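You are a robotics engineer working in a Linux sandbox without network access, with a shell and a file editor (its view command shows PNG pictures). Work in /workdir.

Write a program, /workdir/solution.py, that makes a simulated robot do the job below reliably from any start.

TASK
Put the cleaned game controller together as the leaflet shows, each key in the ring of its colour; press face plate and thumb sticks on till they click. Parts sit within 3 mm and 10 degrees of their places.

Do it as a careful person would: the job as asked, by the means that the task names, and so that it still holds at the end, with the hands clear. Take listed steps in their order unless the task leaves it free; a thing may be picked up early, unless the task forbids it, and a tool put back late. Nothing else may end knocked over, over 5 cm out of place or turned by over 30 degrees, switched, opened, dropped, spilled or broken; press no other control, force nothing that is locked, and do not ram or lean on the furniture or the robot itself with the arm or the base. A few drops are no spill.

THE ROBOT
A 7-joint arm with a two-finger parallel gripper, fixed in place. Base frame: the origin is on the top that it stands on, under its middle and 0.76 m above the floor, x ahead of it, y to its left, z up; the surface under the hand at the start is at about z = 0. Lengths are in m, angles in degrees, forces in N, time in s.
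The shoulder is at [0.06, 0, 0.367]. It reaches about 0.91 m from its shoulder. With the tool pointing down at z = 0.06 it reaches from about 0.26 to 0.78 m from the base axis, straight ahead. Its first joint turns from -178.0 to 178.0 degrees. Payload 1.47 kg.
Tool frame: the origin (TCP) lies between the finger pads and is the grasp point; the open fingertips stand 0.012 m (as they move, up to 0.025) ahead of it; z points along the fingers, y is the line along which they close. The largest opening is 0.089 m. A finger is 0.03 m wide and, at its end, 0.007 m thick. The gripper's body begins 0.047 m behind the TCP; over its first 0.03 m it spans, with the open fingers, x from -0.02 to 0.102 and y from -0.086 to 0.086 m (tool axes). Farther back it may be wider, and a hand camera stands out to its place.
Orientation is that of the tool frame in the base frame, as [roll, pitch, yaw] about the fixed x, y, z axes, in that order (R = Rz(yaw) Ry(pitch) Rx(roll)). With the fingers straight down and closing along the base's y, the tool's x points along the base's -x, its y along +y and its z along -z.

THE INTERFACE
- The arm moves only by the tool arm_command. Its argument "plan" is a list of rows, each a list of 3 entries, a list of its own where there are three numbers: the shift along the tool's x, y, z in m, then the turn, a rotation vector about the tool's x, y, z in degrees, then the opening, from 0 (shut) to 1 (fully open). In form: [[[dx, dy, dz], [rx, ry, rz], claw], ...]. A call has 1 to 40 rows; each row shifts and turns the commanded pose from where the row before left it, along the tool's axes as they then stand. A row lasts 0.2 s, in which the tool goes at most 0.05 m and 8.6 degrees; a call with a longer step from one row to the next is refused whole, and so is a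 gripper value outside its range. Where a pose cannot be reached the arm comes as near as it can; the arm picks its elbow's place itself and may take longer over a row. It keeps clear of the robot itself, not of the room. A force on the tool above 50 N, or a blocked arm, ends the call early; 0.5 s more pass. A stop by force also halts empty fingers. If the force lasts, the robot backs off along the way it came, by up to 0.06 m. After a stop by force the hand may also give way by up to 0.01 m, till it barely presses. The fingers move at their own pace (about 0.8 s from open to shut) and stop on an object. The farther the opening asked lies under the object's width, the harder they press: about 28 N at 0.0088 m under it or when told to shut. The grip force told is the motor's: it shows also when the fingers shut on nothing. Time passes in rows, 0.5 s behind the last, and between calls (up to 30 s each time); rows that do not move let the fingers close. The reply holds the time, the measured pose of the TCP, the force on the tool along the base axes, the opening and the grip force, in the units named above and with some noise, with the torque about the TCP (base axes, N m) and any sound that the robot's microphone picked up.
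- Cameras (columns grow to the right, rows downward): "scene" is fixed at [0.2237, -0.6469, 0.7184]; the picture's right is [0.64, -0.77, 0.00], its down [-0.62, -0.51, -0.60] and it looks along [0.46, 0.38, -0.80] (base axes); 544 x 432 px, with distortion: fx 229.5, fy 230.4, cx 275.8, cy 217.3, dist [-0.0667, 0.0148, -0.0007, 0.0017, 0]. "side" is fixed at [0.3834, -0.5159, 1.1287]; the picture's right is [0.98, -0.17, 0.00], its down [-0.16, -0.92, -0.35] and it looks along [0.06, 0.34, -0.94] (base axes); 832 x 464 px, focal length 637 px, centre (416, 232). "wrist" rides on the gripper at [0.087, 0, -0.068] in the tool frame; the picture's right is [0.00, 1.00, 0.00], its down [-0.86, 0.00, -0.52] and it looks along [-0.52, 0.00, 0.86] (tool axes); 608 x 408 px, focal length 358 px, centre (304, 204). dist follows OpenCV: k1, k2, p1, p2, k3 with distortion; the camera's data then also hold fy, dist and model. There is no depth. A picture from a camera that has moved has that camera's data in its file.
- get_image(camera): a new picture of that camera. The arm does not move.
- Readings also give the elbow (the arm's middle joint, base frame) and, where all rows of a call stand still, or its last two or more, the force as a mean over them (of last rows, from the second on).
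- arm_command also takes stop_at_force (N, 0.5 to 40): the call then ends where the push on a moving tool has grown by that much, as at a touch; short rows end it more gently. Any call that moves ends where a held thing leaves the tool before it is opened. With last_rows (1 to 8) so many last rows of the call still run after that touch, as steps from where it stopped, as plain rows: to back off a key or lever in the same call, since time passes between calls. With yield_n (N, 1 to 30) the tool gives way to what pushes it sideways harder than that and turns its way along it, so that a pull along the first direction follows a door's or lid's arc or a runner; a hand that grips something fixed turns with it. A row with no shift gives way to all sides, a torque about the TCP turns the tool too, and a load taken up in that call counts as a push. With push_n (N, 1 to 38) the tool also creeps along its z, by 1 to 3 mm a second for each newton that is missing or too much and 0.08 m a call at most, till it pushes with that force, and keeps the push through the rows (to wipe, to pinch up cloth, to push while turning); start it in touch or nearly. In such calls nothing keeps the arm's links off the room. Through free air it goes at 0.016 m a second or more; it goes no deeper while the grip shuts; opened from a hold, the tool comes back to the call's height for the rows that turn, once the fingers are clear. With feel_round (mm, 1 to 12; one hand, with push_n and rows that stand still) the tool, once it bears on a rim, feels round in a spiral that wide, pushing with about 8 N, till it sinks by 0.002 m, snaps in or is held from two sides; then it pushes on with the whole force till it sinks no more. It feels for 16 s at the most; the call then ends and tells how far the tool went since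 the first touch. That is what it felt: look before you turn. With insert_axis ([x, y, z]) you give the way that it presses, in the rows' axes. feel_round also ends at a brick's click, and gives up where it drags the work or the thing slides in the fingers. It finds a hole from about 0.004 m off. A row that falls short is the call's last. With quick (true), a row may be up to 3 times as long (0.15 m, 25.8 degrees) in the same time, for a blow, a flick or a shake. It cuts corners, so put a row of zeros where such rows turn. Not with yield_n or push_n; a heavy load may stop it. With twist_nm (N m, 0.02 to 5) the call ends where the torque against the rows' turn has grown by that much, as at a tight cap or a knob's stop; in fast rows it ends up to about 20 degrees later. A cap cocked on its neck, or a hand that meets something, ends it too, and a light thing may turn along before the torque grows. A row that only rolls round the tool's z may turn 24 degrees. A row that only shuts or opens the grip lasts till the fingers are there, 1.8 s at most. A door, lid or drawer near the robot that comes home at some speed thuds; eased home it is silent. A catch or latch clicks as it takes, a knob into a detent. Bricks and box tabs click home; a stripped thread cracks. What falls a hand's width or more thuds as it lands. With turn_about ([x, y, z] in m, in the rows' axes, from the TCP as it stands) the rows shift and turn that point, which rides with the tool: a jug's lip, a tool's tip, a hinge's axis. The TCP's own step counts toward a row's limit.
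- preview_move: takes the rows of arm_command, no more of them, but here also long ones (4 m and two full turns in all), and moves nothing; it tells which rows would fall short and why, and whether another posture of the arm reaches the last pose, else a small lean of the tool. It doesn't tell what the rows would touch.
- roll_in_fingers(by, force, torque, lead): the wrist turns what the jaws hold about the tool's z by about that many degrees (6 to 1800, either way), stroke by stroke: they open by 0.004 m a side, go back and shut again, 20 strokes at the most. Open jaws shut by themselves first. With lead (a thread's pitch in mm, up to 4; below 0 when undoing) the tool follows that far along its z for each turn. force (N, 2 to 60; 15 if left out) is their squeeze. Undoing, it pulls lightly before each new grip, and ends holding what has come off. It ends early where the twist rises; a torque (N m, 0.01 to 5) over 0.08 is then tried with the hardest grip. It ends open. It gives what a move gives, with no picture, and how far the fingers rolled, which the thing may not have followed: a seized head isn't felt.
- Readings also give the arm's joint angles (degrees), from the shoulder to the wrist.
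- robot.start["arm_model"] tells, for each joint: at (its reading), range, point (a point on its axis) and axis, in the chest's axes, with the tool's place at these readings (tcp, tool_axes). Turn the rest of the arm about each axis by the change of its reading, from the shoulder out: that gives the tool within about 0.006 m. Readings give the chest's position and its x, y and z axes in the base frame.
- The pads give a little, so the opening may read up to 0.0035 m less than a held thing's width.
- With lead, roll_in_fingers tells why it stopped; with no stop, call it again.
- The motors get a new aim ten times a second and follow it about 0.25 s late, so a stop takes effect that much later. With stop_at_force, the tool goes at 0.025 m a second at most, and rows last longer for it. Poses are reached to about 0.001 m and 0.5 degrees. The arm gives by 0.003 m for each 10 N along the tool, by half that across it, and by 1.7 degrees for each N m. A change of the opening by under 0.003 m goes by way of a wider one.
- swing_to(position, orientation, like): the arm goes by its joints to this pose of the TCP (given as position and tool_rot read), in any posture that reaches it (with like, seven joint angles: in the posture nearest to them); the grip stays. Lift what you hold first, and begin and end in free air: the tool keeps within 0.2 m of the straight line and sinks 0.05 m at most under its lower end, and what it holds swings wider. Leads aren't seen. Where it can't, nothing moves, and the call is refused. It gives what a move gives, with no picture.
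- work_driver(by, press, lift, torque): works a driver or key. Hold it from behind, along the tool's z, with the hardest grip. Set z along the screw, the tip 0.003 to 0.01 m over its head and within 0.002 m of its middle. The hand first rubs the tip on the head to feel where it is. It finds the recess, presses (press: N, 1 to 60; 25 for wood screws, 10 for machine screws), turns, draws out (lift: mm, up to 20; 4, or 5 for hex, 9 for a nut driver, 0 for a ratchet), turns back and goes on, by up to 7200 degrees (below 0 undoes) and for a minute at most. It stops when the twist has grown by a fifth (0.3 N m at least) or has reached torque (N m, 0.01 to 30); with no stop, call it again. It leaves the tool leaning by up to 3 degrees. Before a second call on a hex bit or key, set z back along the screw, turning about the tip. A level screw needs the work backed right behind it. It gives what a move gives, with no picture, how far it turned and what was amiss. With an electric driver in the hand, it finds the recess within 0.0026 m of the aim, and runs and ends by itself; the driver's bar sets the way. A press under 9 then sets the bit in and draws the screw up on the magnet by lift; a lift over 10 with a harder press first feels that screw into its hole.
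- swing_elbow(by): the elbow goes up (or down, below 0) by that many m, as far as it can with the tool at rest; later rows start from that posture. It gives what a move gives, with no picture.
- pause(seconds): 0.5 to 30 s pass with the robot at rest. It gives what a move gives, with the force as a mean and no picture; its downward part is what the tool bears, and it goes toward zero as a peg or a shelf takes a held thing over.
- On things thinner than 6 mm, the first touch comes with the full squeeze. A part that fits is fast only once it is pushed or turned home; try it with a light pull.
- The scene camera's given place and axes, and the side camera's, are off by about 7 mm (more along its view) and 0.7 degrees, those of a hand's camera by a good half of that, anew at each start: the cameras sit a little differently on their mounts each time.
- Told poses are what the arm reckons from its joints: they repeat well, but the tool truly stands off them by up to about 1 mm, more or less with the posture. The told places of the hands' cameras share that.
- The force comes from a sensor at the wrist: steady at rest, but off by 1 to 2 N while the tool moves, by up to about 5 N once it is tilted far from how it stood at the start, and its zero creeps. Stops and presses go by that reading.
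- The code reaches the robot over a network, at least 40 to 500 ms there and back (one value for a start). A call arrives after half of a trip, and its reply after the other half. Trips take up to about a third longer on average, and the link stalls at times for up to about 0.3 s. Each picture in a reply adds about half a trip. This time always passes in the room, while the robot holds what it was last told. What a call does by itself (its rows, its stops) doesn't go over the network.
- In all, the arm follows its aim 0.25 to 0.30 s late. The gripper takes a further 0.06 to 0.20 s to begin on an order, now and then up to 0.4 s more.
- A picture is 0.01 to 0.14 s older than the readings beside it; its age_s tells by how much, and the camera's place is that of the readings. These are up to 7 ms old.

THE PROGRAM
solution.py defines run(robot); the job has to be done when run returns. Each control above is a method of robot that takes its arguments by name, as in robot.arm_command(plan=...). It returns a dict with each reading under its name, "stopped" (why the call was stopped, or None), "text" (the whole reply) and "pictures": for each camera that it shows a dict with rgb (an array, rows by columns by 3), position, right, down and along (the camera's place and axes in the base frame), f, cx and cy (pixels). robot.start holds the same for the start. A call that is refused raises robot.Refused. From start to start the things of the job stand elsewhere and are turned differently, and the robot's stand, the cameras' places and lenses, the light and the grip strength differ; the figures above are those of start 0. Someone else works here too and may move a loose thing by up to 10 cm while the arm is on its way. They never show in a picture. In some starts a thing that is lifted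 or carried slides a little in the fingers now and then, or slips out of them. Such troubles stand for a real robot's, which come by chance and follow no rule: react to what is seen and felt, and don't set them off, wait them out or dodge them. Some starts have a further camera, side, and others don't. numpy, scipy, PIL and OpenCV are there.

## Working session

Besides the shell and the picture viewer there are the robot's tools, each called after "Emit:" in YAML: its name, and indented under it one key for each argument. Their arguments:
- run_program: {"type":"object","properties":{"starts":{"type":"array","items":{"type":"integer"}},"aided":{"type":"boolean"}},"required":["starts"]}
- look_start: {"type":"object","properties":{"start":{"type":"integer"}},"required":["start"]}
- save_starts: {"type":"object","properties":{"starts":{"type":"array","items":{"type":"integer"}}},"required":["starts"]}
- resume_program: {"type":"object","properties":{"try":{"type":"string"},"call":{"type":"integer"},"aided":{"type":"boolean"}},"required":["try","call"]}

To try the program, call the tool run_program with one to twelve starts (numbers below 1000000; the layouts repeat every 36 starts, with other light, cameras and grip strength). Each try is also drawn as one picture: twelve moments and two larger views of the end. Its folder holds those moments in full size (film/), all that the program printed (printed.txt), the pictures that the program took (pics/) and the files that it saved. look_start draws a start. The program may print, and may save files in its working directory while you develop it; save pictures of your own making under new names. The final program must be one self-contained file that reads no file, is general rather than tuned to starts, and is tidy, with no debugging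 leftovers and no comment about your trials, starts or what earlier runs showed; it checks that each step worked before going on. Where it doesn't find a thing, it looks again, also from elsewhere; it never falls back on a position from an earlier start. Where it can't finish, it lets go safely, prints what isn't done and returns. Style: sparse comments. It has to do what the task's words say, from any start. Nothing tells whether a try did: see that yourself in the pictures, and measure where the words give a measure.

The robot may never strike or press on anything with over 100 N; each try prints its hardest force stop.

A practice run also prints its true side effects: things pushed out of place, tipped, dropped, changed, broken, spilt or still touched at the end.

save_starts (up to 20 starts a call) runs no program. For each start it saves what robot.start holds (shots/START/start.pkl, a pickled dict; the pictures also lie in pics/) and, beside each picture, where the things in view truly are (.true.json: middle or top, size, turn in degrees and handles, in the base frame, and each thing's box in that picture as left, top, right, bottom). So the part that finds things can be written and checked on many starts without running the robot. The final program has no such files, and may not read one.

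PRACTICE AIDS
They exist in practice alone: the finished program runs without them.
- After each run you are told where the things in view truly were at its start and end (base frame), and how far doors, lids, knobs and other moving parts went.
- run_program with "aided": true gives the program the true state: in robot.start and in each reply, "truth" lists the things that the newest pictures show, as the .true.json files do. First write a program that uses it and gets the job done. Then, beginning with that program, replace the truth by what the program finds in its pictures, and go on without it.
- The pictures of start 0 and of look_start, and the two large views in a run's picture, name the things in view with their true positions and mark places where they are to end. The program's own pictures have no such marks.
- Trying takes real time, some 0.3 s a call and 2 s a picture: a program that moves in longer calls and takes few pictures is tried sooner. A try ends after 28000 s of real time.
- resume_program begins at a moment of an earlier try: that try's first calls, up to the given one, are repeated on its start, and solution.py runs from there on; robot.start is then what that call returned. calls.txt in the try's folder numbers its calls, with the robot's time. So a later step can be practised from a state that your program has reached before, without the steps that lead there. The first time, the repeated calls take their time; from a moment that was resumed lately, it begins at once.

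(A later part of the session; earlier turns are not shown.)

```bash
cd /workdir; cat build.sh; wc -l src/*.py; cat src/a_core.py src/b_vision.py
```

```text
cd /workdir; cat src/[a-z]_*.py dev/dbg.py $1 > solution.py; cp solution.py /tmp/lib.py; python -m pyflakes solution.py 2>/dev/null | head
  309 src/a_core.py
  199 src/b_vision.py
  180 src/c_things.py
  341 src/d_parts.py
   96 src/e_holds.py
  641 src/f_job.py
 1766 total
"""Assembles the game controller: battery, motors, cross key, push keys, face plate, thumb sticks.

Lengths are in mm and angles in degrees; poses are 4x4 matrices.
"""
import collections
import contextlib
import functools
import itertools

import cv2
import numpy as np
from scipy.ndimage import gaussian_filter1d
from scipy.optimize import least_squares
from scipy.sparse.csgraph import dijkstra
from scipy.spatial import cKDTree
from scipy.spatial.transform import Rotation


class Trouble(Exception):
    """A step did not work and may be tried again."""


class NoWay(Trouble):
    """The hand cannot get to a pose."""


class GivenUp(Exception):
    """A step has failed too often."""


# ---------------------------------------------------------------- geometry

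UP = np.array([0.0, 0.0, 1.0])


def pose(shift=(0, 0, 0), turn=(0, 0, 0)):
    T = np.eye(4)
    T[:3, :3] = Rotation.from_rotvec(np.asarray(turn, float), degrees=True).as_matrix()
    T[:3, 3] = shift
    return T


def inv(T):
    out = np.eye(4)
    out[:3, :3] = T[:3, :3].T
    out[:3, 3] = -T[:3, :3].T @ T[:3, 3]
    return out


def apply(T, points):
    return np.asarray(points, float) @ T[:3, :3].T + T[:3, 3]


def turn_of(T):
    return Rotation.from_matrix(T[:3, :3]).as_rotvec(degrees=True)


def nudged(T, shift=(0, 0, 0), turn=(0, 0, 0)):
    """T turned about its own origin and shifted, both along the base axes."""
    out = pose(T[:3, 3] + shift, turn)
    out[:3, :3] = out[:3, :3] @ T[:3, :3]
    return out


def offset(A, B):
    """The shift and turn that nudge A onto B."""
    return np.r_[B[:3, 3] - A[:3, 3], turn_of(B @ inv(A))]


def norm(v):
    return np.linalg.norm(v, axis=-1)


def unit(v):
    return v / np.maximum(norm(v), 1e-9)[..., None]


def bearing(v):
    return np.degrees(np.arctan2(v[1], v[0]))


def toward(angle):
    return np.array([np.cos(np.radians(angle)), np.sin(np.radians(angle)), 0.0])


def wrap(angle, period=360):
    return (angle + period / 2) % period - period / 2


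def lean_of(T):
    return np.degrees(np.arccos(np.clip(T[2, 2], -1, 1)))


def circle(radius, centre=(0, 0), n=24):
    a = np.arange(n) * 2 * np.pi / n
    return radius * np.c_[np.cos(a), np.sin(a)] + centre


def rectangle(a, b, centre=(0, 0)):
    return np.array([(a, -b), (a, b), (-a, b), (-a, -b)], float) + centre


def plus(a, b, centre=(0, 0)):
    arm = np.array([(a, -b), (a, b), (b, b)], float)
    quarter = np.array([[0, 1], [-1, 0]])
    return np.vstack([arm @ np.linalg.matrix_power(quarter, k) for k in range(4)]) + centre


def level(outline, z):
    return np.c_[outline, np.full(len(outline), float(z))]


def prism(outline, z0, z1):
    return np.vstack([level(outline, z0), level(outline, z1)])


def corners(boxes):
    """The corners of a box, or of several, each given by its limits along x, y and z."""
    return np.asarray(boxes, float)[..., list(itertools.product((0, 1), (2, 3), (4, 5)))].reshape(-1, 3)


def along(loop, spacing, seen=None):
    """Points spread evenly along a closed polyline, or along its image `seen`, and its direction at each."""
    seen = loop if seen is None else seen
    side, lengths = np.roll(loop, -1, 0) - loop, norm(np.roll(seen, -1, 0) - seen)
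    ends = np.cumsum(lengths)
    n = max(4, int(round(ends[-1] / spacing)))
    s = (np.arange(n) + 0.5) * ends[-1] / n
    k = np.searchsorted(ends, s)
    return loop[k] + side[k] * (1 - (ends[k] - s) / lengths[k])[:, None], unit(side[k])


def skin(outline, z0, z1, spacing):
    """Points over the sides and the top of an upright prism."""
    rim, contour = np.vstack([outline, along(outline, spacing)[0]]), np.float32(outline)
    grid = itertools.product(*(np.arange(a, b, spacing) for a, b in zip(outline.min(0), outline.max(0))))
    top = np.array([p for p in grid if cv2.pointPolygonTest(contour, p, False) > 0]).reshape(-1, 2)
    return np.vstack([level(top, z1)] + [level(rim, z) for z in np.linspace(z0, z1, int((z1 - z0) / spacing) + 2)])


# ---------------------------------------------------------------- the arm

SHOULDER = np.array([60.0, 0.0, 367.0])
FULL_OPEN = 88.8
CAMERA_MOUNT = pose((87, 0, -68)) @ pose(turn=(0, 0, 90)) @ pose(turn=(-31.1, 0, 0))
OVERHEAD = 31.1  # the tool's tilt at which its camera looks straight down
LINK_RADIUS = 50.0
LEVERS = np.array([8, 8, 7, 7, 4, 4, 2.0])  # about how far the hand goes for a degree of each joint


def tool_pose(position, heading, tilt=0.0):
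    """Fingers down, camera facing `heading`; a positive tilt leans the hand that way too."""
    return pose(position, (0, 0, heading)) @ pose(turn=(0, 180 + tilt, 0))


def heading_of(T):
    return bearing(T[:3, 1]) - 90


def azimuth(T):
    return bearing(T[:3, 3] - SHOULDER)


def line(A, B, step=35.0):
    d = offset(A, B)
    n = int(max(norm(d[:3]) / step, norm(d[3:]) / 7.5)) + 1
    return [nudged(A, d[:3] * k / n, d[3:] * k / n) for k in range(1, n + 1)]


def tip_reach(opening):
    """How far the fingertips stand ahead of the TCP."""
    return np.interp(opening, [0, 15, 27, 40, 53, 62, 71, 80, 88.8],
                     [24.8, 25.3, 25.1, 24.1, 22.3, 20.6, 18.5, 15.7, 12.2])


def finger_boxes(opening):
    w, tip = opening / 2, tip_reach(opening)
    right = [(-15.3, 15.3, w, w + 7, tip - 50, tip), (-8.5, 8.5, w, w + 14.5, tip - 50, tip - 8.5),
             (-14, 14, w, w + 24, tip - 66, tip - 46)]
    return right + [(a, b, -d, -c, e, f) for a, b, c, d, e, f in right]


def hand_boxes(opening):
    links = 62 + 0.28 * opening
    return np.array(finger_boxes(opening) + [
        (-14, 14, -links, links, -100, -42), (-24, 24, -52, 52, -85, -47), (-38, 38, -55, 55, -150, -85),
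        (-60, -30, -24, 24, -128, -83), (30, 90, -8, 8, -130, -85), (73, 113, -16, 16, -102, -58),
        (-46, 46, -62, 62, -180, -150), (-48, 48, -48, 48, -295, -180)])


class Chain:
    """The arm's kinematics; each method takes or gives one posture a row."""

    def __init__(self, start):
        model, chest = start["arm_model"], np.array(start["chest position"]) * 1000
        self.at, self.limits = np.array(model["at"]), np.array(model["range"])
        self.points, self.axes = np.array(model["point"]) * 1000 + chest, unit(np.array(model["axis"]))
        self.tool = pose(np.array(model["tcp"]) * 1000 + chest)
        self.tool[:3, :3] = Rotation.from_matrix(np.array(model["tool_axes"]).T).as_matrix()

    def place(self, joints):
        """The tool's poses, and a point on each joint's axis with its direction."""
        n = len(joints)
        turns = (self.axes * (joints - self.at)[..., None]).reshape(-1, 3)
        turns = Rotation.from_rotvec(turns, degrees=True).as_matrix().reshape(n, 7, 3, 3)
        T, points, axes = np.tile(np.eye(4), (n, 1, 1)), np.empty((n, 7, 3)), np.empty((n, 7, 3))
        for k, (point, axis) in enumerate(zip(self.points, self.axes)):
            points[:, k], axes[:, k] = T[:, :3, :3] @ point + T[:, :3, 3], T[:, :3, :3] @ axis
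            T[:, :3, :3] = T[:, :3, :3] @ turns[:, k]
            T[:, :3, 3] = points[:, k] - T[:, :3, :3] @ point
        return T @ self.tool, points, axes

    def links(self, joints):
        """Centres of balls that cover the elbow, the forearm and the wrist."""
        _, points, axes = self.place(joints)
        elbow, wrist, hinge, forearm = points[:, 3], points[:, 5], axes[:, 3], axes[:, 4]
        return np.stack([elbow + 30 * hinge, elbow - 25 * hinge, elbow - 80 * hinge, wrist - 250 * forearm - 60 * hinge,
                         wrist - 280 * forearm, wrist - 220 * forearm, wrist - 120 * forearm, wrist + 20 * axes[:, 5],
                         wrist - 45 * axes[:, 5], points[:, 6] - 105 * axes[:, 6]], 1)

    def postures(self, goal):
        """Postures that put the tool at the goal, for a range of settings of the last joint."""
        twist = np.r_[-24:25:4, 30:131:10, -130:-29:10]
        out = bearing(apply(goal, (0, 0, -247)) - SHOULDER)
        joints = np.array([out, 25, 0, 140, 0, 25, 180 + out - heading_of(goal)]) \
            + np.outer(twist, (-0.5, 0, 0.4, 0, -0.7, 0, 1))
        for _ in range(16):
            T, points, axes = self.place(joints)
            turn = Rotation.from_matrix(goal[:3, :3] @ T[:, :3, :3].transpose(0, 2, 1)).as_rotvec(degrees=True)
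            error = np.c_[goal[:3, 3] - T[:, :3, 3], 4 * turn]
            J = np.dstack([np.radians(np.cross(axes, T[:, None, :3, 3] - points)), 4 * axes])[:, :6]
            step = np.linalg.solve(J @ J.transpose(0, 2, 1) + 0.002 * np.eye(6), J @ error[..., None])[..., 0]
            joints[:, :6] += step / np.maximum(1, np.abs(step).max(1, keepdims=True) / 25)
        joints = wrap(joints[norm(error) < 0.2])
        flipped = np.abs(joints[:, 2]) > 90
        joints[flipped] = wrap(joints[flipped] * (1, -1, 1, 1, 1, 1, 1) + (180, 0, 180, 0, 0, 0, 0))
        inside = (joints > self.limits[:, 0] + 5) & (joints < self.limits[:, 1] - 5)
        folded = (np.abs(joints[:, 2]) > 55) & (joints[:, 3] > 160)
        return joints[inside.all(1) & ~folded & (joints[:, 3] > 45) & (joints[:, 5] < 115)]


class Arm:
    def __init__(self, robot):
        self.robot, self.chain, self.clicks = robot, Chain(robot.start), 0
        self.read(robot.start)
        self.asked = self.opening

    def read(self, reply):
        self.reply = reply
        self.tool = pose(np.array(reply["position"]) * 1000)
        self.tool[:3, :3] = Rotation.from_euler("xyz", reply["tool_rot"], degrees=True).as_matrix()
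        self.opening = reply["width"] * 1000
        self.joints = np.array(reply["joint angles"])
        self.clicks += any(sound in str(reply.get("heard")) for sound in ("snap", "click"))
        return reply

    def swing(self, joints):
        """Goes by the joints, in legs short enough to stay on the straight way between the postures."""
        way = np.linspace(self.joints, joints, int(np.abs(joints - self.joints)[:6].max() / 45) + 2)
        for first, last in zip(way, way[1:]):
            self.leg(first, last)

    def leg(self, first, last):
        T = self.chain.place(last[None])[0][0]
        angles = Rotation.from_matrix(T[:3, :3]).as_euler("xyz", degrees=True)
        try:
            self.read(self.robot.swing_to(position=(T[:3, 3] / 1000).tolist(), orientation=angles.tolist(),
                                          like=last.tolist()))
        except self.robot.Refused:
            if np.abs(last - first).max() < 15:
                raise
            note("halved", first, last)
            self.leg(first, (first + last) / 2)
            self.leg((first + last) / 2, last)
        if self.reply["stopped"]:
            raise Trouble(self.reply["stopped"])

    def rows(self, poses):
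        claw = float(np.clip(self.asked / FULL_OPEN, 0, 1))
        steps = [inv(A) @ B for A, B in zip([self.tool] + poses, poses)]
        return [[(S[:3, 3] / 1000).tolist(), turn_of(S).tolist(), claw] for S in steps]

    def follow(self, poses, **guards):
        """Moves through the poses; tells whether a guard ended the move at a touch."""
        rows = self.rows(poses)
        for k in range(0, len(rows), 40):
            reply = self.read(self.robot.arm_command(plan=rows[k:k + 40], **guards))
            stopped = reply["stopped"]
            if stopped and guards and "as was asked" in stopped:
                return True
            if stopped:
                raise Trouble(stopped)
            if "out of reach" in reply["text"] and norm(offset(self.tool, poses[:k + 40][-1])[:3]) > 4:
                raise Trouble("a pose is out of reach")
        return False

    def push(self, force, poses):
        """Moves through the poses while it pushes down with the force."""
        down = (-self.tool[2, :3]).tolist()
        stopped = self.read(self.robot.arm_command(plan=self.rows(poses), push_n=force, insert_axis=down))["stopped"]
        if stopped and "left the tool" in stopped:
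            raise Trouble(stopped)

    def straight(self, goal, step=35.0, **guards):
        return self.follow(line(self.tool, goal, step), **guards)

    def grip(self, opening):
        self.asked = opening
        self.follow([self.tool] * 3)


# ---------------------------------------------------------------- pictures and edge fitting

def sample(image, pixels, border=0):
    pixels = np.asarray(pixels, np.float32)
    return cv2.remap(image, pixels[..., 0], pixels[..., 1], cv2.INTER_LINEAR, borderValue=border)


def edge_field(rgb):
    """The directions of a picture's edges as doubled angles; weak edges and soft shadows count less."""
    fine, soft = (np.gradient(cv2.GaussianBlur(np.log(rgb + 30), (0, 0), blur), axis=(0, 1)) for blur in (0.9, 2.5))
    sharp = (np.hypot(*map(norm, fine)) - np.hypot(*map(norm, soft))).clip(0)[..., None] ** 2
    dy, dx = fine
    field = unit(np.dstack([(dx * dx - dy * dy).sum(2), (2 * dx * dy).sum(2)])) * sharp / (sharp + 0.016 ** 2)
    return cv2.GaussianBlur(np.float32(field), (0, 0), 0.6)


class Picture:
    """A wrist picture with the tool pose at which it was taken."""

    def __init__(self, data, tool, opening, mount):
        self.rgb = np.asarray(data["rgb"], np.float32)
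        self.f, self.centre = data["f"], np.array([data["cx"], data["cy"]])
        self.tool, self.opening = tool, opening
        self.field = edge_field(self.rgb)
        self.camera = self.tool @ mount
        self.to_camera = inv(self.camera)
        self.eye = self.camera[:3, 3]
        self.fingers = self.mask([apply(self.tool, corners(b)) for b in finger_boxes(self.opening)], 2)
        self.contrast = np.float32(~self.fingers)

    def project(self, points):
        p = apply(self.to_camera, points)
        return self.centre + self.f * p[..., :2] / np.maximum(p[..., 2:], 5.0)

    def normals(self, points, tangents):
        return unit((self.project(points + 0.1 * tangents) - self.project(points))[:, ::-1] * (-1, 1))

    def on_level(self, pixel, z):
        ray = (pixel - self.centre) / self.f @ self.camera[:3, :2].T + self.camera[:3, 2]
        return self.eye + ray * (z - self.eye[2]) / np.minimum(ray[..., 2:], -0.01)

    def ground(self, z):
        """The point at height z behind each pixel."""
        return self.on_level(np.dstack(np.indices(self.rgb.shape[:2])[::-1]), z)

    def mask(self, pieces, grow=0):
        """The pixels covered by convex pieces."""
        out = np.zeros(self.rgb.shape[:2], np.uint8)
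        for piece in pieces:
            ahead = piece[apply(self.to_camera, piece)[:, 2] > 20]
            if len(ahead) > 2:
                cv2.fillConvexPoly(out, cv2.convexHull(np.round(self.project(ahead) * 8).astype(np.int32)), 1, shift=3)
        return cv2.dilate(out, np.ones((2 * grow + 1,) * 2, np.uint8)) > 0

    def shows(self, pixels, hidden=None):
        hidden = self.fingers if hidden is None else hidden | self.fingers
        h, w = hidden.shape
        u, v = np.round(pixels).astype(int).T
        inside = (u > 3) & (u < w - 4) & (v > 3) & (v < h - 4)
        return inside & ~hidden[v.clip(0, h - 1), u.clip(0, w - 1)]

    def colours(self, points):
        """The colours at those of the points that show."""
        pixels = self.project(points)
        return sample(self.rgb, pixels[None])[0, self.shows(pixels)]

    def profiles(self, pixels, normals, steps):
        at = (pixels[:, None] + steps[:, None] * normals[:, None]).astype(np.float32)
        return cv2.remap(self.rgb, at[..., 0], at[..., 1], cv2.INTER_CUBIC, borderMode=cv2.BORDER_REPLICATE)


def find_edges(shape, picture, pixels, normals, reach):
    """Distance along each normal to the best edge within reach, and that edge's strength."""
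    steps = np.arange(-reach - 2, reach + 2.01, 0.25)
    slope = shape.slope(picture.profiles(pixels, normals, steps))
    peak = (slope >= np.roll(slope, 1, 1)) & (slope >= np.roll(slope, -1, 1)) & (np.abs(steps) <= reach)
    score = np.where(peak, slope * np.exp(-0.5 * (steps / reach) ** 2), 0)
    row, i = np.arange(len(pixels)), score.argmax(1).clip(1, len(steps) - 2)
    a, b, c = slope[row, i - 1], slope[row, i], slope[row, i + 1]
    return steps[i] + 0.125 * ((a - c) / np.minimum(a - 2 * b + c, -1e-6)).clip(-1, 1), score[row, i]


def fit(shape, start, pictures, spread, reaches=(4, 3, 2, 1.5, 1.5), hide=(), axes=np.eye(3)):
    """Moves a shape from its start pose onto the edges in the pictures.

    `spread` says how far it may shift and turn along `axes`, `hide` lists pieces that may cover it.
    Gives the pose and the share of the shape's edges that were found there.
    """
    T, share = start, 0.0
    basis = np.kron(np.eye(2), axes)
    prior = basis @ np.diag(1 / np.square(np.asarray(spread, float))) @ basis.T
    hidden = [p.mask(hide, 2) for p in pictures]
    for reach in reaches:
        slopes, gaps, found = [], [], []
        for picture, covered in zip(pictures, hidden):
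            points, normals = shape.edges(T, picture)
            seen = picture.shows(picture.project(points), covered)
            if seen.sum() < 4:
                continue
            points, normals = points[seen], normals[seen]
            pixels = picture.project(points)
            gap, strength = find_edges(shape, picture, pixels, normals, reach)
            rate = np.stack([((picture.project(points + 0.1 * e) - pixels) * normals).sum(1) * 10
                             for e in np.eye(3)], 1)
            slopes.append(np.c_[rate, np.radians(np.cross(points - T[:3, 3], rate))])
            gaps.append(gap)
            found.append(strength > 1)
        if sum(map(len, gaps)) < 12:
            return T, 0.0
        J, gap, found = np.vstack(slopes), np.concatenate(gaps), np.concatenate(found)
        drift, step = offset(start, T), np.zeros(6)
        for scale in np.geomspace(reach, 0.15 * reach, 6):
            weight = found / (1 + ((gap - J @ step) / scale) ** 2) / (0.5 * reach) ** 2
            step = np.linalg.solve(J.T @ (J * weight[:, None]) + prior, J.T @ (gap * weight) - prior @ drift)
        T = nudged(T, step[:3], step[3:])
        gap = gap - J @ step
        blur = np.clip(np.median(gap), -0.5, 0.5)  # a soft lens moves all edges alike
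        share = np.mean(found & (np.abs(gap - blur) < 0.6))
    return T, share


class Face:
    """The bright top of the shell or the plate, given as loops with the bright side on their left."""

    def __init__(self, loops, spacing=2.0):
        self.points, self.tangents = (np.vstack(x) for x in zip(*(along(loop, spacing) for loop in loops)))

    def edges(self, T, picture):
        points = apply(T, self.points)
        return points, picture.normals(points, self.tangents @ T[:3, :3].T)

    @staticmethod
    def slope(colours):
        return -gaussian_filter1d(colours.max(2), 2, axis=1, order=1) / 0.7


def find_drawing(picture, drawing, z, features):
    """The likeliest poses of a flat drawing (2 mm a pixel) at height z; `features` gives the like for pixels."""
    middle = picture.on_level(picture.centre, z)
    grid = (np.arange(340) - 170) * 2.0
    top_view = features(picture.project(middle + np.dstack(np.meshgrid(grid, grid) + (np.zeros((340, 340)),))))
    half, peaks = (len(drawing) - 1) / 2, []
    for yaw in range(0, 360, 4):
        turned = cv2.warpAffine(drawing, cv2.getRotationMatrix2D((half, half), -yaw, 1), drawing.shape[:2],
                                borderMode=cv2.BORDER_REPLICATE)
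        _, match, _, at = cv2.minMaxLoc(cv2.matchTemplate(np.float32(top_view), turned, cv2.TM_CCOEFF_NORMED))
        peaks.append((match, yaw, *at))
    return [pose(middle + (2 * (u + half - 170), 2 * (v + half - 170), 0), (0, 0, yaw))
            for _, yaw, u, v in sorted(peaks, reverse=True)[:12]]


def tones(rgb):
    logs = np.log(rgb + 8)
    grey = logs.mean(2)
    return np.dstack([logs - grey[..., None], 0.3 * (grey - cv2.GaussianBlur(grey, (0, 0), 8))])


def best_fit(shape, starts, *how):
    """The best of the fits from several starts; a good one ends the search."""
    best = np.eye(4), 0.0
    for start in starts:
        best = max(best, fit(shape, start, *how), key=lambda found: found[1])
        if best[1] > 0.8:
            break
    return best


def find_mat(pictures):
    """The rough pose of the blue mat from pictures with told camera places, and how much of it shows."""
    grid = np.dstack(np.meshgrid(np.arange(-200, 1000, 5.0), np.arange(-750, 750, 5.0), 6.0))
    blue = np.zeros(grid.shape[:2], np.float32)
    for data in pictures:
        p = (grid - np.array(data["position"]) * 1000) @ np.array([data["right"], data["down"], data["along"]]).T
        ray = (p[..., :2] / np.maximum(p[..., 2:], 1)).clip(-2, 2)
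        k1, k2 = data.get("dist", (0, 0))[:2]
        square = norm(ray)[..., None] ** 2
        pixels = (data["cx"], data["cy"]) + data["f"] * ray * (1 + k1 * square + k2 * square ** 2)
        logs = np.log(sample(cv2.GaussianBlur(np.float32(data["rgb"]), (0, 0), 1), pixels) + 8)
        blue = np.maximum(blue, ((logs[..., 2] - logs[..., 0] - 0.3) / 0.25).clip(0, 1))
    best = []
    for yaw in range(0, 180, 2):
        stencil = np.zeros((141, 141), np.float32)
        for grow, value in ((35, -2), (0, 1)):
            outline = apply(pose(turn=(0, 0, yaw)), level(rectangle(270 + grow, 110 + grow), 0))[:, :2]
            cv2.fillPoly(stencil, [np.round(outline / 5 + 70).astype(np.int32)], value)
        _, match, _, at = cv2.minMaxLoc(cv2.filter2D(blue, -1, stencil, borderType=cv2.BORDER_CONSTANT))
        best.append((match / np.sum(stencil > 0), yaw, *at))
    match, yaw, u, v = max(best)
    facing_robot = grid[v, u] @ toward(yaw + 90) > 0
    return pose(grid[v, u], (0, 0, yaw if facing_robot else yaw - 180)), match


def draw(ground, patches):
    image = np.full((360, 360, 3), ground, np.uint8)
    for outline, colour in patches:
        cv2.fillPoly(image, [np.round(outline * 2 + 179.5).astype(np.int32)], colour)
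    return cv2.resize(image, (90, 90), interpolation=cv2.INTER_AREA).astype(np.float32)
```

```bash
cd /workdir; cat src/c_things.py
```

```text
# ---------------------------------------------------------------- the controller
# The shell's frame: origin under its middle, x toward the push keys, y away from the grips.

HALF_OUTLINE = np.array([
    (0, -15.6), (19.7, -15.6), (28.1, -16.8), (33.6, -20.3), (39.2, -27.3), (43.1, -32.8), (48.6, -41.3),
    (53.0, -45.8), (58.4, -47.8), (64.7, -48.3), (70.0, -46.7), (73.8, -43.2), (76.9, -37.5), (78.8, -30.0),
    (79.4, -20.3), (79.3, -14.1), (78.8, -3.7), (77.6, 8.5), (76.5, 16.9), (74.8, 26.0), (71.9, 34.0),
    (67.6, 40.5), (62.4, 45.2), (55.9, 48.0), (48.1, 47.9), (39.8, 46.0), (30.0, 44.0), (20.1, 43.1),
    (9.7, 42.3), (0, 42.1)])
OUTLINE = np.vstack([HALF_OUTLINE, HALF_OUTLINE[-2:0:-1] * (-1, 1)])
RIM_POINTS, RIM_TANGENTS = along(OUTLINE, 3.0)
INNER_RIM = RIM_POINTS + 2.75 * RIM_TANGENTS[:, ::-1] * (-1, 1)
RINGS = [(36.5, 19.15), (63.5, 19.15), (50.0, 32.65), (50.0, 5.65)]
POSTS = [(-19.0, -0.85), (19.0, -0.85)]
WELLS = [(-62.0, -28.9), (62.0, -28.9)]
BAY, CROSS = (0.0, 25.0), (-50.0, 19.15)
MAT_TOP, BOARD, RIM, PLATE_THICK = 6.0, 12.0, 18.0, 9.0

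SHELL = Face([level(OUTLINE, RIM), level(INNER_RIM[::-1], RIM),
              level(plus(15.8, 7.0, CROSS), 17.6), level(plus(13.95, 5.1, CROSS)[::-1], 17.6)]
             + [level(circle(7.7, c), 17.7) for c in RINGS] + [level(circle(5.65, c)[::-1], 17.7) for c in RINGS]
             + [level(rectangle(7.1, 7.1, c), 17.4) for c in POSTS])
SHELL_SOLID = np.vstack([skin(OUTLINE, 0, BOARD, 3)] + [skin(circle(2, c, 8), 17, 31, 2) for c in POSTS]
                        + [SHELL.points, SHELL.points - 3 * UP])
PLATE_HOLES = [circle(6.5, c) for c in RINGS + POSTS] + [plus(14.55, 5.73, CROSS)]
PLATE_FACE = Face([level(loop, PLATE_THICK / 2) for loop in [OUTLINE] + [hole[::-1] for hole in PLATE_HOLES]])
SHELL_DRAWING = tones(draw((55, 85, 120), [
    (OUTLINE, (165, 165, 165)), (INNER_RIM, (45, 95, 55)), *((rectangle(7, 7, c), (165, 165, 165)) for c in POSTS),
    (rectangle(18, 10, BAY), (100, 100, 100)), *((circle(8.5, c), (90, 90, 90)) for c in WELLS)]))
PLATE_DRAWING = draw(0, [(OUTLINE, 255), *((hole, 0) for hole in PLATE_HOLES)])[..., 0]


def shell_guesses(picture):
    smooth = cv2.GaussianBlur(picture.rgb, (0, 0), 0.8)
    rims = find_drawing(picture, SHELL_DRAWING, MAT_TOP + RIM, lambda pixels: tones(sample(smooth, pixels, (90,) * 3)))
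    return [nudged(T, (rise - RIM) * UP) for T in rims for rise in (0, 4, -4)]


# ---------------------------------------------------------------- the bench
# Its frame is the shell's as that lies in its jig, with the origin on the mat.

MAT = rectangle(270, 110, (0, 6))
SHELF_FRONT, SHELF_UNDERSIDE, WALL_RAIL = -18.0, 694.0, 285.0
RACK, RACK_TOP = rectangle(71, 11.5, (182, -58.7)), 5.0
RACK_HOLES = np.array([(x, -58.7) for x in (125, 163, 201, 239)])
PEGS = [skin(circle(1.5, c, 4), 0, 10, 3) for c in ((135, 66), (185, 66))]
JIG = [skin(rectangle(*size), 0, 10, 3) for size in
       ((5, 22.5, (-85, -10.5)), (5, 22.5, (85, -10.5)), (15, 5.5, (0, 49)), (20, 5, (0, -21)))]
FURNISHINGS = [points - MAT_TOP * UP for points in (
    np.vstack([[(x, -35 + 0.57 * z, z) for x in np.arange(285, 700, 12) for z in np.linspace(0, 265, 28)],  # leaflet
               [(285, y, z) for z in np.linspace(0, 265, 28) for y in np.arange(-35 + 0.57 * z, 160, 10)]]),
    skin(circle(62, (-25, 237)), 0, 147, 12), skin(circle(14, (-80, 228), 8), 120, 147, 12),  # jug, spout
    skin(np.array([(30, 239), (83, 249), (80, 264), (27, 254.0)]), 20, 140, 10),  # handle
    skin(circle(38, (-165, 181)), 0, 12, 12), skin(circle(18, (-165, 181)), 0, 90, 12),  # funnel
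    skin(circle(45, (-235, 281)), 0, 185, 15), skin(circle(135, (-400, 221)), 0, 100, 20))]  # soap, bowl
SCALE = skin(rectangle(85, 110, (245, 245)), -MAT_TOP, 13, 6)
ROBOT_BASE = [skin(rectangle(142, 172, (0, 30)), 68, 100, 12), skin(circle(70, (60, 0)), 100, 420, 20),
              skin(circle(135), 0, 68, 20), skin(circle(32, (-85, 174)), 100, 900, 25)]


def ground_at(bench, points):
    """The height of the bench top, the mat or the rack under each point."""
    p = apply(inv(bench), points)[..., :2]
    on_mat, on_rack = (((p > box[3]) & (p < box[1])).all(-1) for box in (MAT, RACK))
    in_hole = norm(p[..., None, :] - RACK_HOLES).min(-1) < 6.5
    return bench[2, 3] + MAT_TOP * (on_mat - 1) + RACK_TOP * (on_rack & ~in_hole)


def in_the_open(bench, points):
    """Whether the points lie on the bench, in front of the things at its back."""
    x, y, _ = np.moveaxis(apply(inv(bench), points), -1, 0)
    return (y > -350) & (y < np.select([x < -340, x < 160, x < 285], [60, 230, 140], -25))


class Room:
    """Obstacles as points, each with the margin that the hand keeps, a height to stay above, and grasps to shun."""

    def __init__(self, bench, things, floor, shunned):
        self.bench, self.floor, self.shunned = bench, floor, shunned
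        groups = [(apply(bench, np.vstack(FURNISHINGS)), 7), (np.vstack(ROBOT_BASE), 13), (apply(bench, SCALE), 2.5),
                  (apply(bench, np.vstack(PEGS + JIG + [skin(RACK, 0, RACK_TOP, 3), level(along(MAT, 3)[0], 0)])), 1), *things]
        self.points = np.vstack([g for g, _ in groups]).T.copy()
        self.margins = np.concatenate([np.full(len(g), m) for g, m in groups])
        self.large = cKDTree(np.vstack([g for g, _ in groups[:3]]))

    def clearances(self, tool, boxes, shifts):
        """The room round boxes that ride with the tool, for each of several shifts along the tool's axes."""
        ends, moves = apply(tool, corners(boxes)), shifts @ tool[:3, :3].T
        low = ends[ends[:, 2] <= max(ends[:, 2].min(), self.floor + 35 - moves[:, 2].min())] + moves[:, None]
        least = (low[..., 2] - ground_at(self.bench, low).clip(self.floor)).min(1)
        least = least.clip(None, min(20.0, WALL_RAIL + 40 - apply(inv(self.bench), ends)[:, 1].max()))
        near = ((self.points > (ends.min(0) + moves.min(0) - 30)[:, None])
                & (self.points < (ends.max(0) + moves.max(0) + 30)[:, None])).all(0)
        points, margins = tool[:3, :3].T @ (self.points[:, near] - tool[:3, 3:]), self.margins[near]
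        first, last, shifts = shifts.min(0)[:, None], shifts.max(0)[:, None], np.float32(shifts.T[..., None])
        for box in boxes[..., None]:
            before, beyond = box[0::2] - points, points - box[1::2]
            close = np.maximum(before + first, beyond - last).max(0) - margins < (12 if len(least) == 1 else 4)
            if close.any():
                before, beyond = (np.float32(gaps[:, None, close] - margins[close]) for gaps in (before, beyond))
                least = np.minimum(least, np.maximum(before + shifts, beyond - shifts).max(0).min(1))
        return least

    def clearance(self, tool, opening, load=()):
        """The room round the hand, and round the boxes that bound its load."""
        return self.clearances(tool, np.vstack([hand_boxes(opening), *load]), np.zeros((1, 3)))[0]

    def headroom(self, links):
        """The room round each of the links' balls."""
        p = apply(inv(self.bench), links)
        beyond = (SHELF_FRONT, SHELF_UNDERSIDE) - p[..., 1:]
        shelf = norm(beyond.clip(0)) + beyond.max(-1).clip(None, 0)
        return np.min([shelf, WALL_RAIL - p[..., 1], self.large.query(links)[0]], axis=0) - LINK_RADIUS


def postures_for(arm, goal, room):
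    """The postures at the goal that keep the links clear, the easiest first, and how strained that one is."""
    joints = arm.chain.postures(goal)
    if not len(joints):
        return joints, np.inf
    size, headroom = np.abs(joints), room.headroom(arm.chain.links(joints)).min(1)
    strains = (size - (0, 60, 0, 167, 70, 0, 155)).clip(0) @ (0, 1, 0.3, 2, 1, 0, 0.5) + 0.1 * size[:, 4]
    strains += (size[:, 1] - 45).clip(0) * size[:, 2] / 25
    strains = np.where(headroom > 20, strains + (42 - headroom).clip(0), np.inf)
    return joints[np.argsort(strains)[:np.isfinite(strains).sum()]], strains.min()


def ducked(arm, joints, room):
    """Postures on a way that takes the links ever farther from the shelf and the wall."""
    steps = np.array([(*step, 0, 0, 0) for step in itertools.product((-3, 0, 3), repeat=4)])
    for _ in range(6):
        options = (joints + steps).clip(*(arm.chain.limits + (5, -5)).T)
        joints = options[np.exp(-room.headroom(arm.chain.links(options)) / 10).sum(1).argmin()]
        yield joints


def route(arm, goal, room, load, wide):
    """Postures to pass through on a clear way to the goal posture, or None; a wide way turns the hand high up."""
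    nodes = [arm.joints, goal]
    opening = max(arm.opening, arm.asked)
    ends, at_ends = arm.chain.place(np.array(nodes))[0], room.headroom(arm.chain.links(np.array(nodes)))
    hand_needs = min(7.0, *(room.clearance(T, opening, load) - 0.5 for T in ends))

    def toll(a, b):
        """What a leg costs beyond its length: more the nearer the links come to anything, endless if it is blocked."""
        way = np.linspace(nodes[a], nodes[b], int(np.abs((nodes[b] - nodes[a]) * LEVERS).max() / 14) + 3)
        headroom = room.headroom(arm.chain.links(way)).min(0)
        headroom[headroom > at_ends[a:min(b + 1, 2)].min(0, initial=np.inf) - 1] = np.inf
        if headroom.min() < 18 or any(room.clearance(T, opening, load) < hand_needs for T in arm.chain.place(way)[0]):
            return np.inf
        return 40 * max(0, 35 - headroom.min())

    if not wide and not toll(0, 1):
        return [goal]
    front = bearing(apply(room.bench, (60, -150, 0)) - SHOULDER)
    for T, end in zip(ends, nodes[:2]):
        stops = [tool_pose(SHOULDER * (1, 1, 0) + 350 * toward(angle) + z * UP, angle + 180)
                 for angle in (front - 55, front, azimuth(T)) for z in ((210,) if wide else (max(T[2, 3], 90), 210))]
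        nodes += [np.r_[joints[:6], end[6].clip(-170, 170)] for stop in stops for joints in postures_for(arm, stop, room)[0][:1]]
        for rise in () if wide else (20, 50, 110):
            raised = postures_for(arm, nudged(T, rise * UP), room)[0]
            nodes += [*raised[:1], *sorted(raised, key=lambda joints: norm((joints - end) * LEVERS))[:1]]
        nodes += [np.r_[max(joints[0] - away, -170), joints[1:]]
                  for joints in (end, *list(ducked(arm, end, room))[1::3]) for away in (0, 30, 60) if away or joints is not end]
    lengths = 60 + norm((np.array(nodes)[:, None] - nodes) * LEVERS)
    costs, checked = lengths.copy(), set()
    while True:
        distance, onward = dijkstra(costs, indices=1, return_predecessors=True)
        if np.isinf(distance[0]):
            return None
        path = [0]
        while path[-1] != 1:
            path.append(onward[path[-1]])
        leg = next((leg for leg in map(tuple, np.sort([path[:-1], path[1:]], 0).T) if leg not in checked), None)
        if leg is None:
            return [nodes[k] for k in path[1:]]
        checked.add(leg)
        costs[leg] = costs[leg[::-1]] = lengths[leg] + toll(*leg)
```

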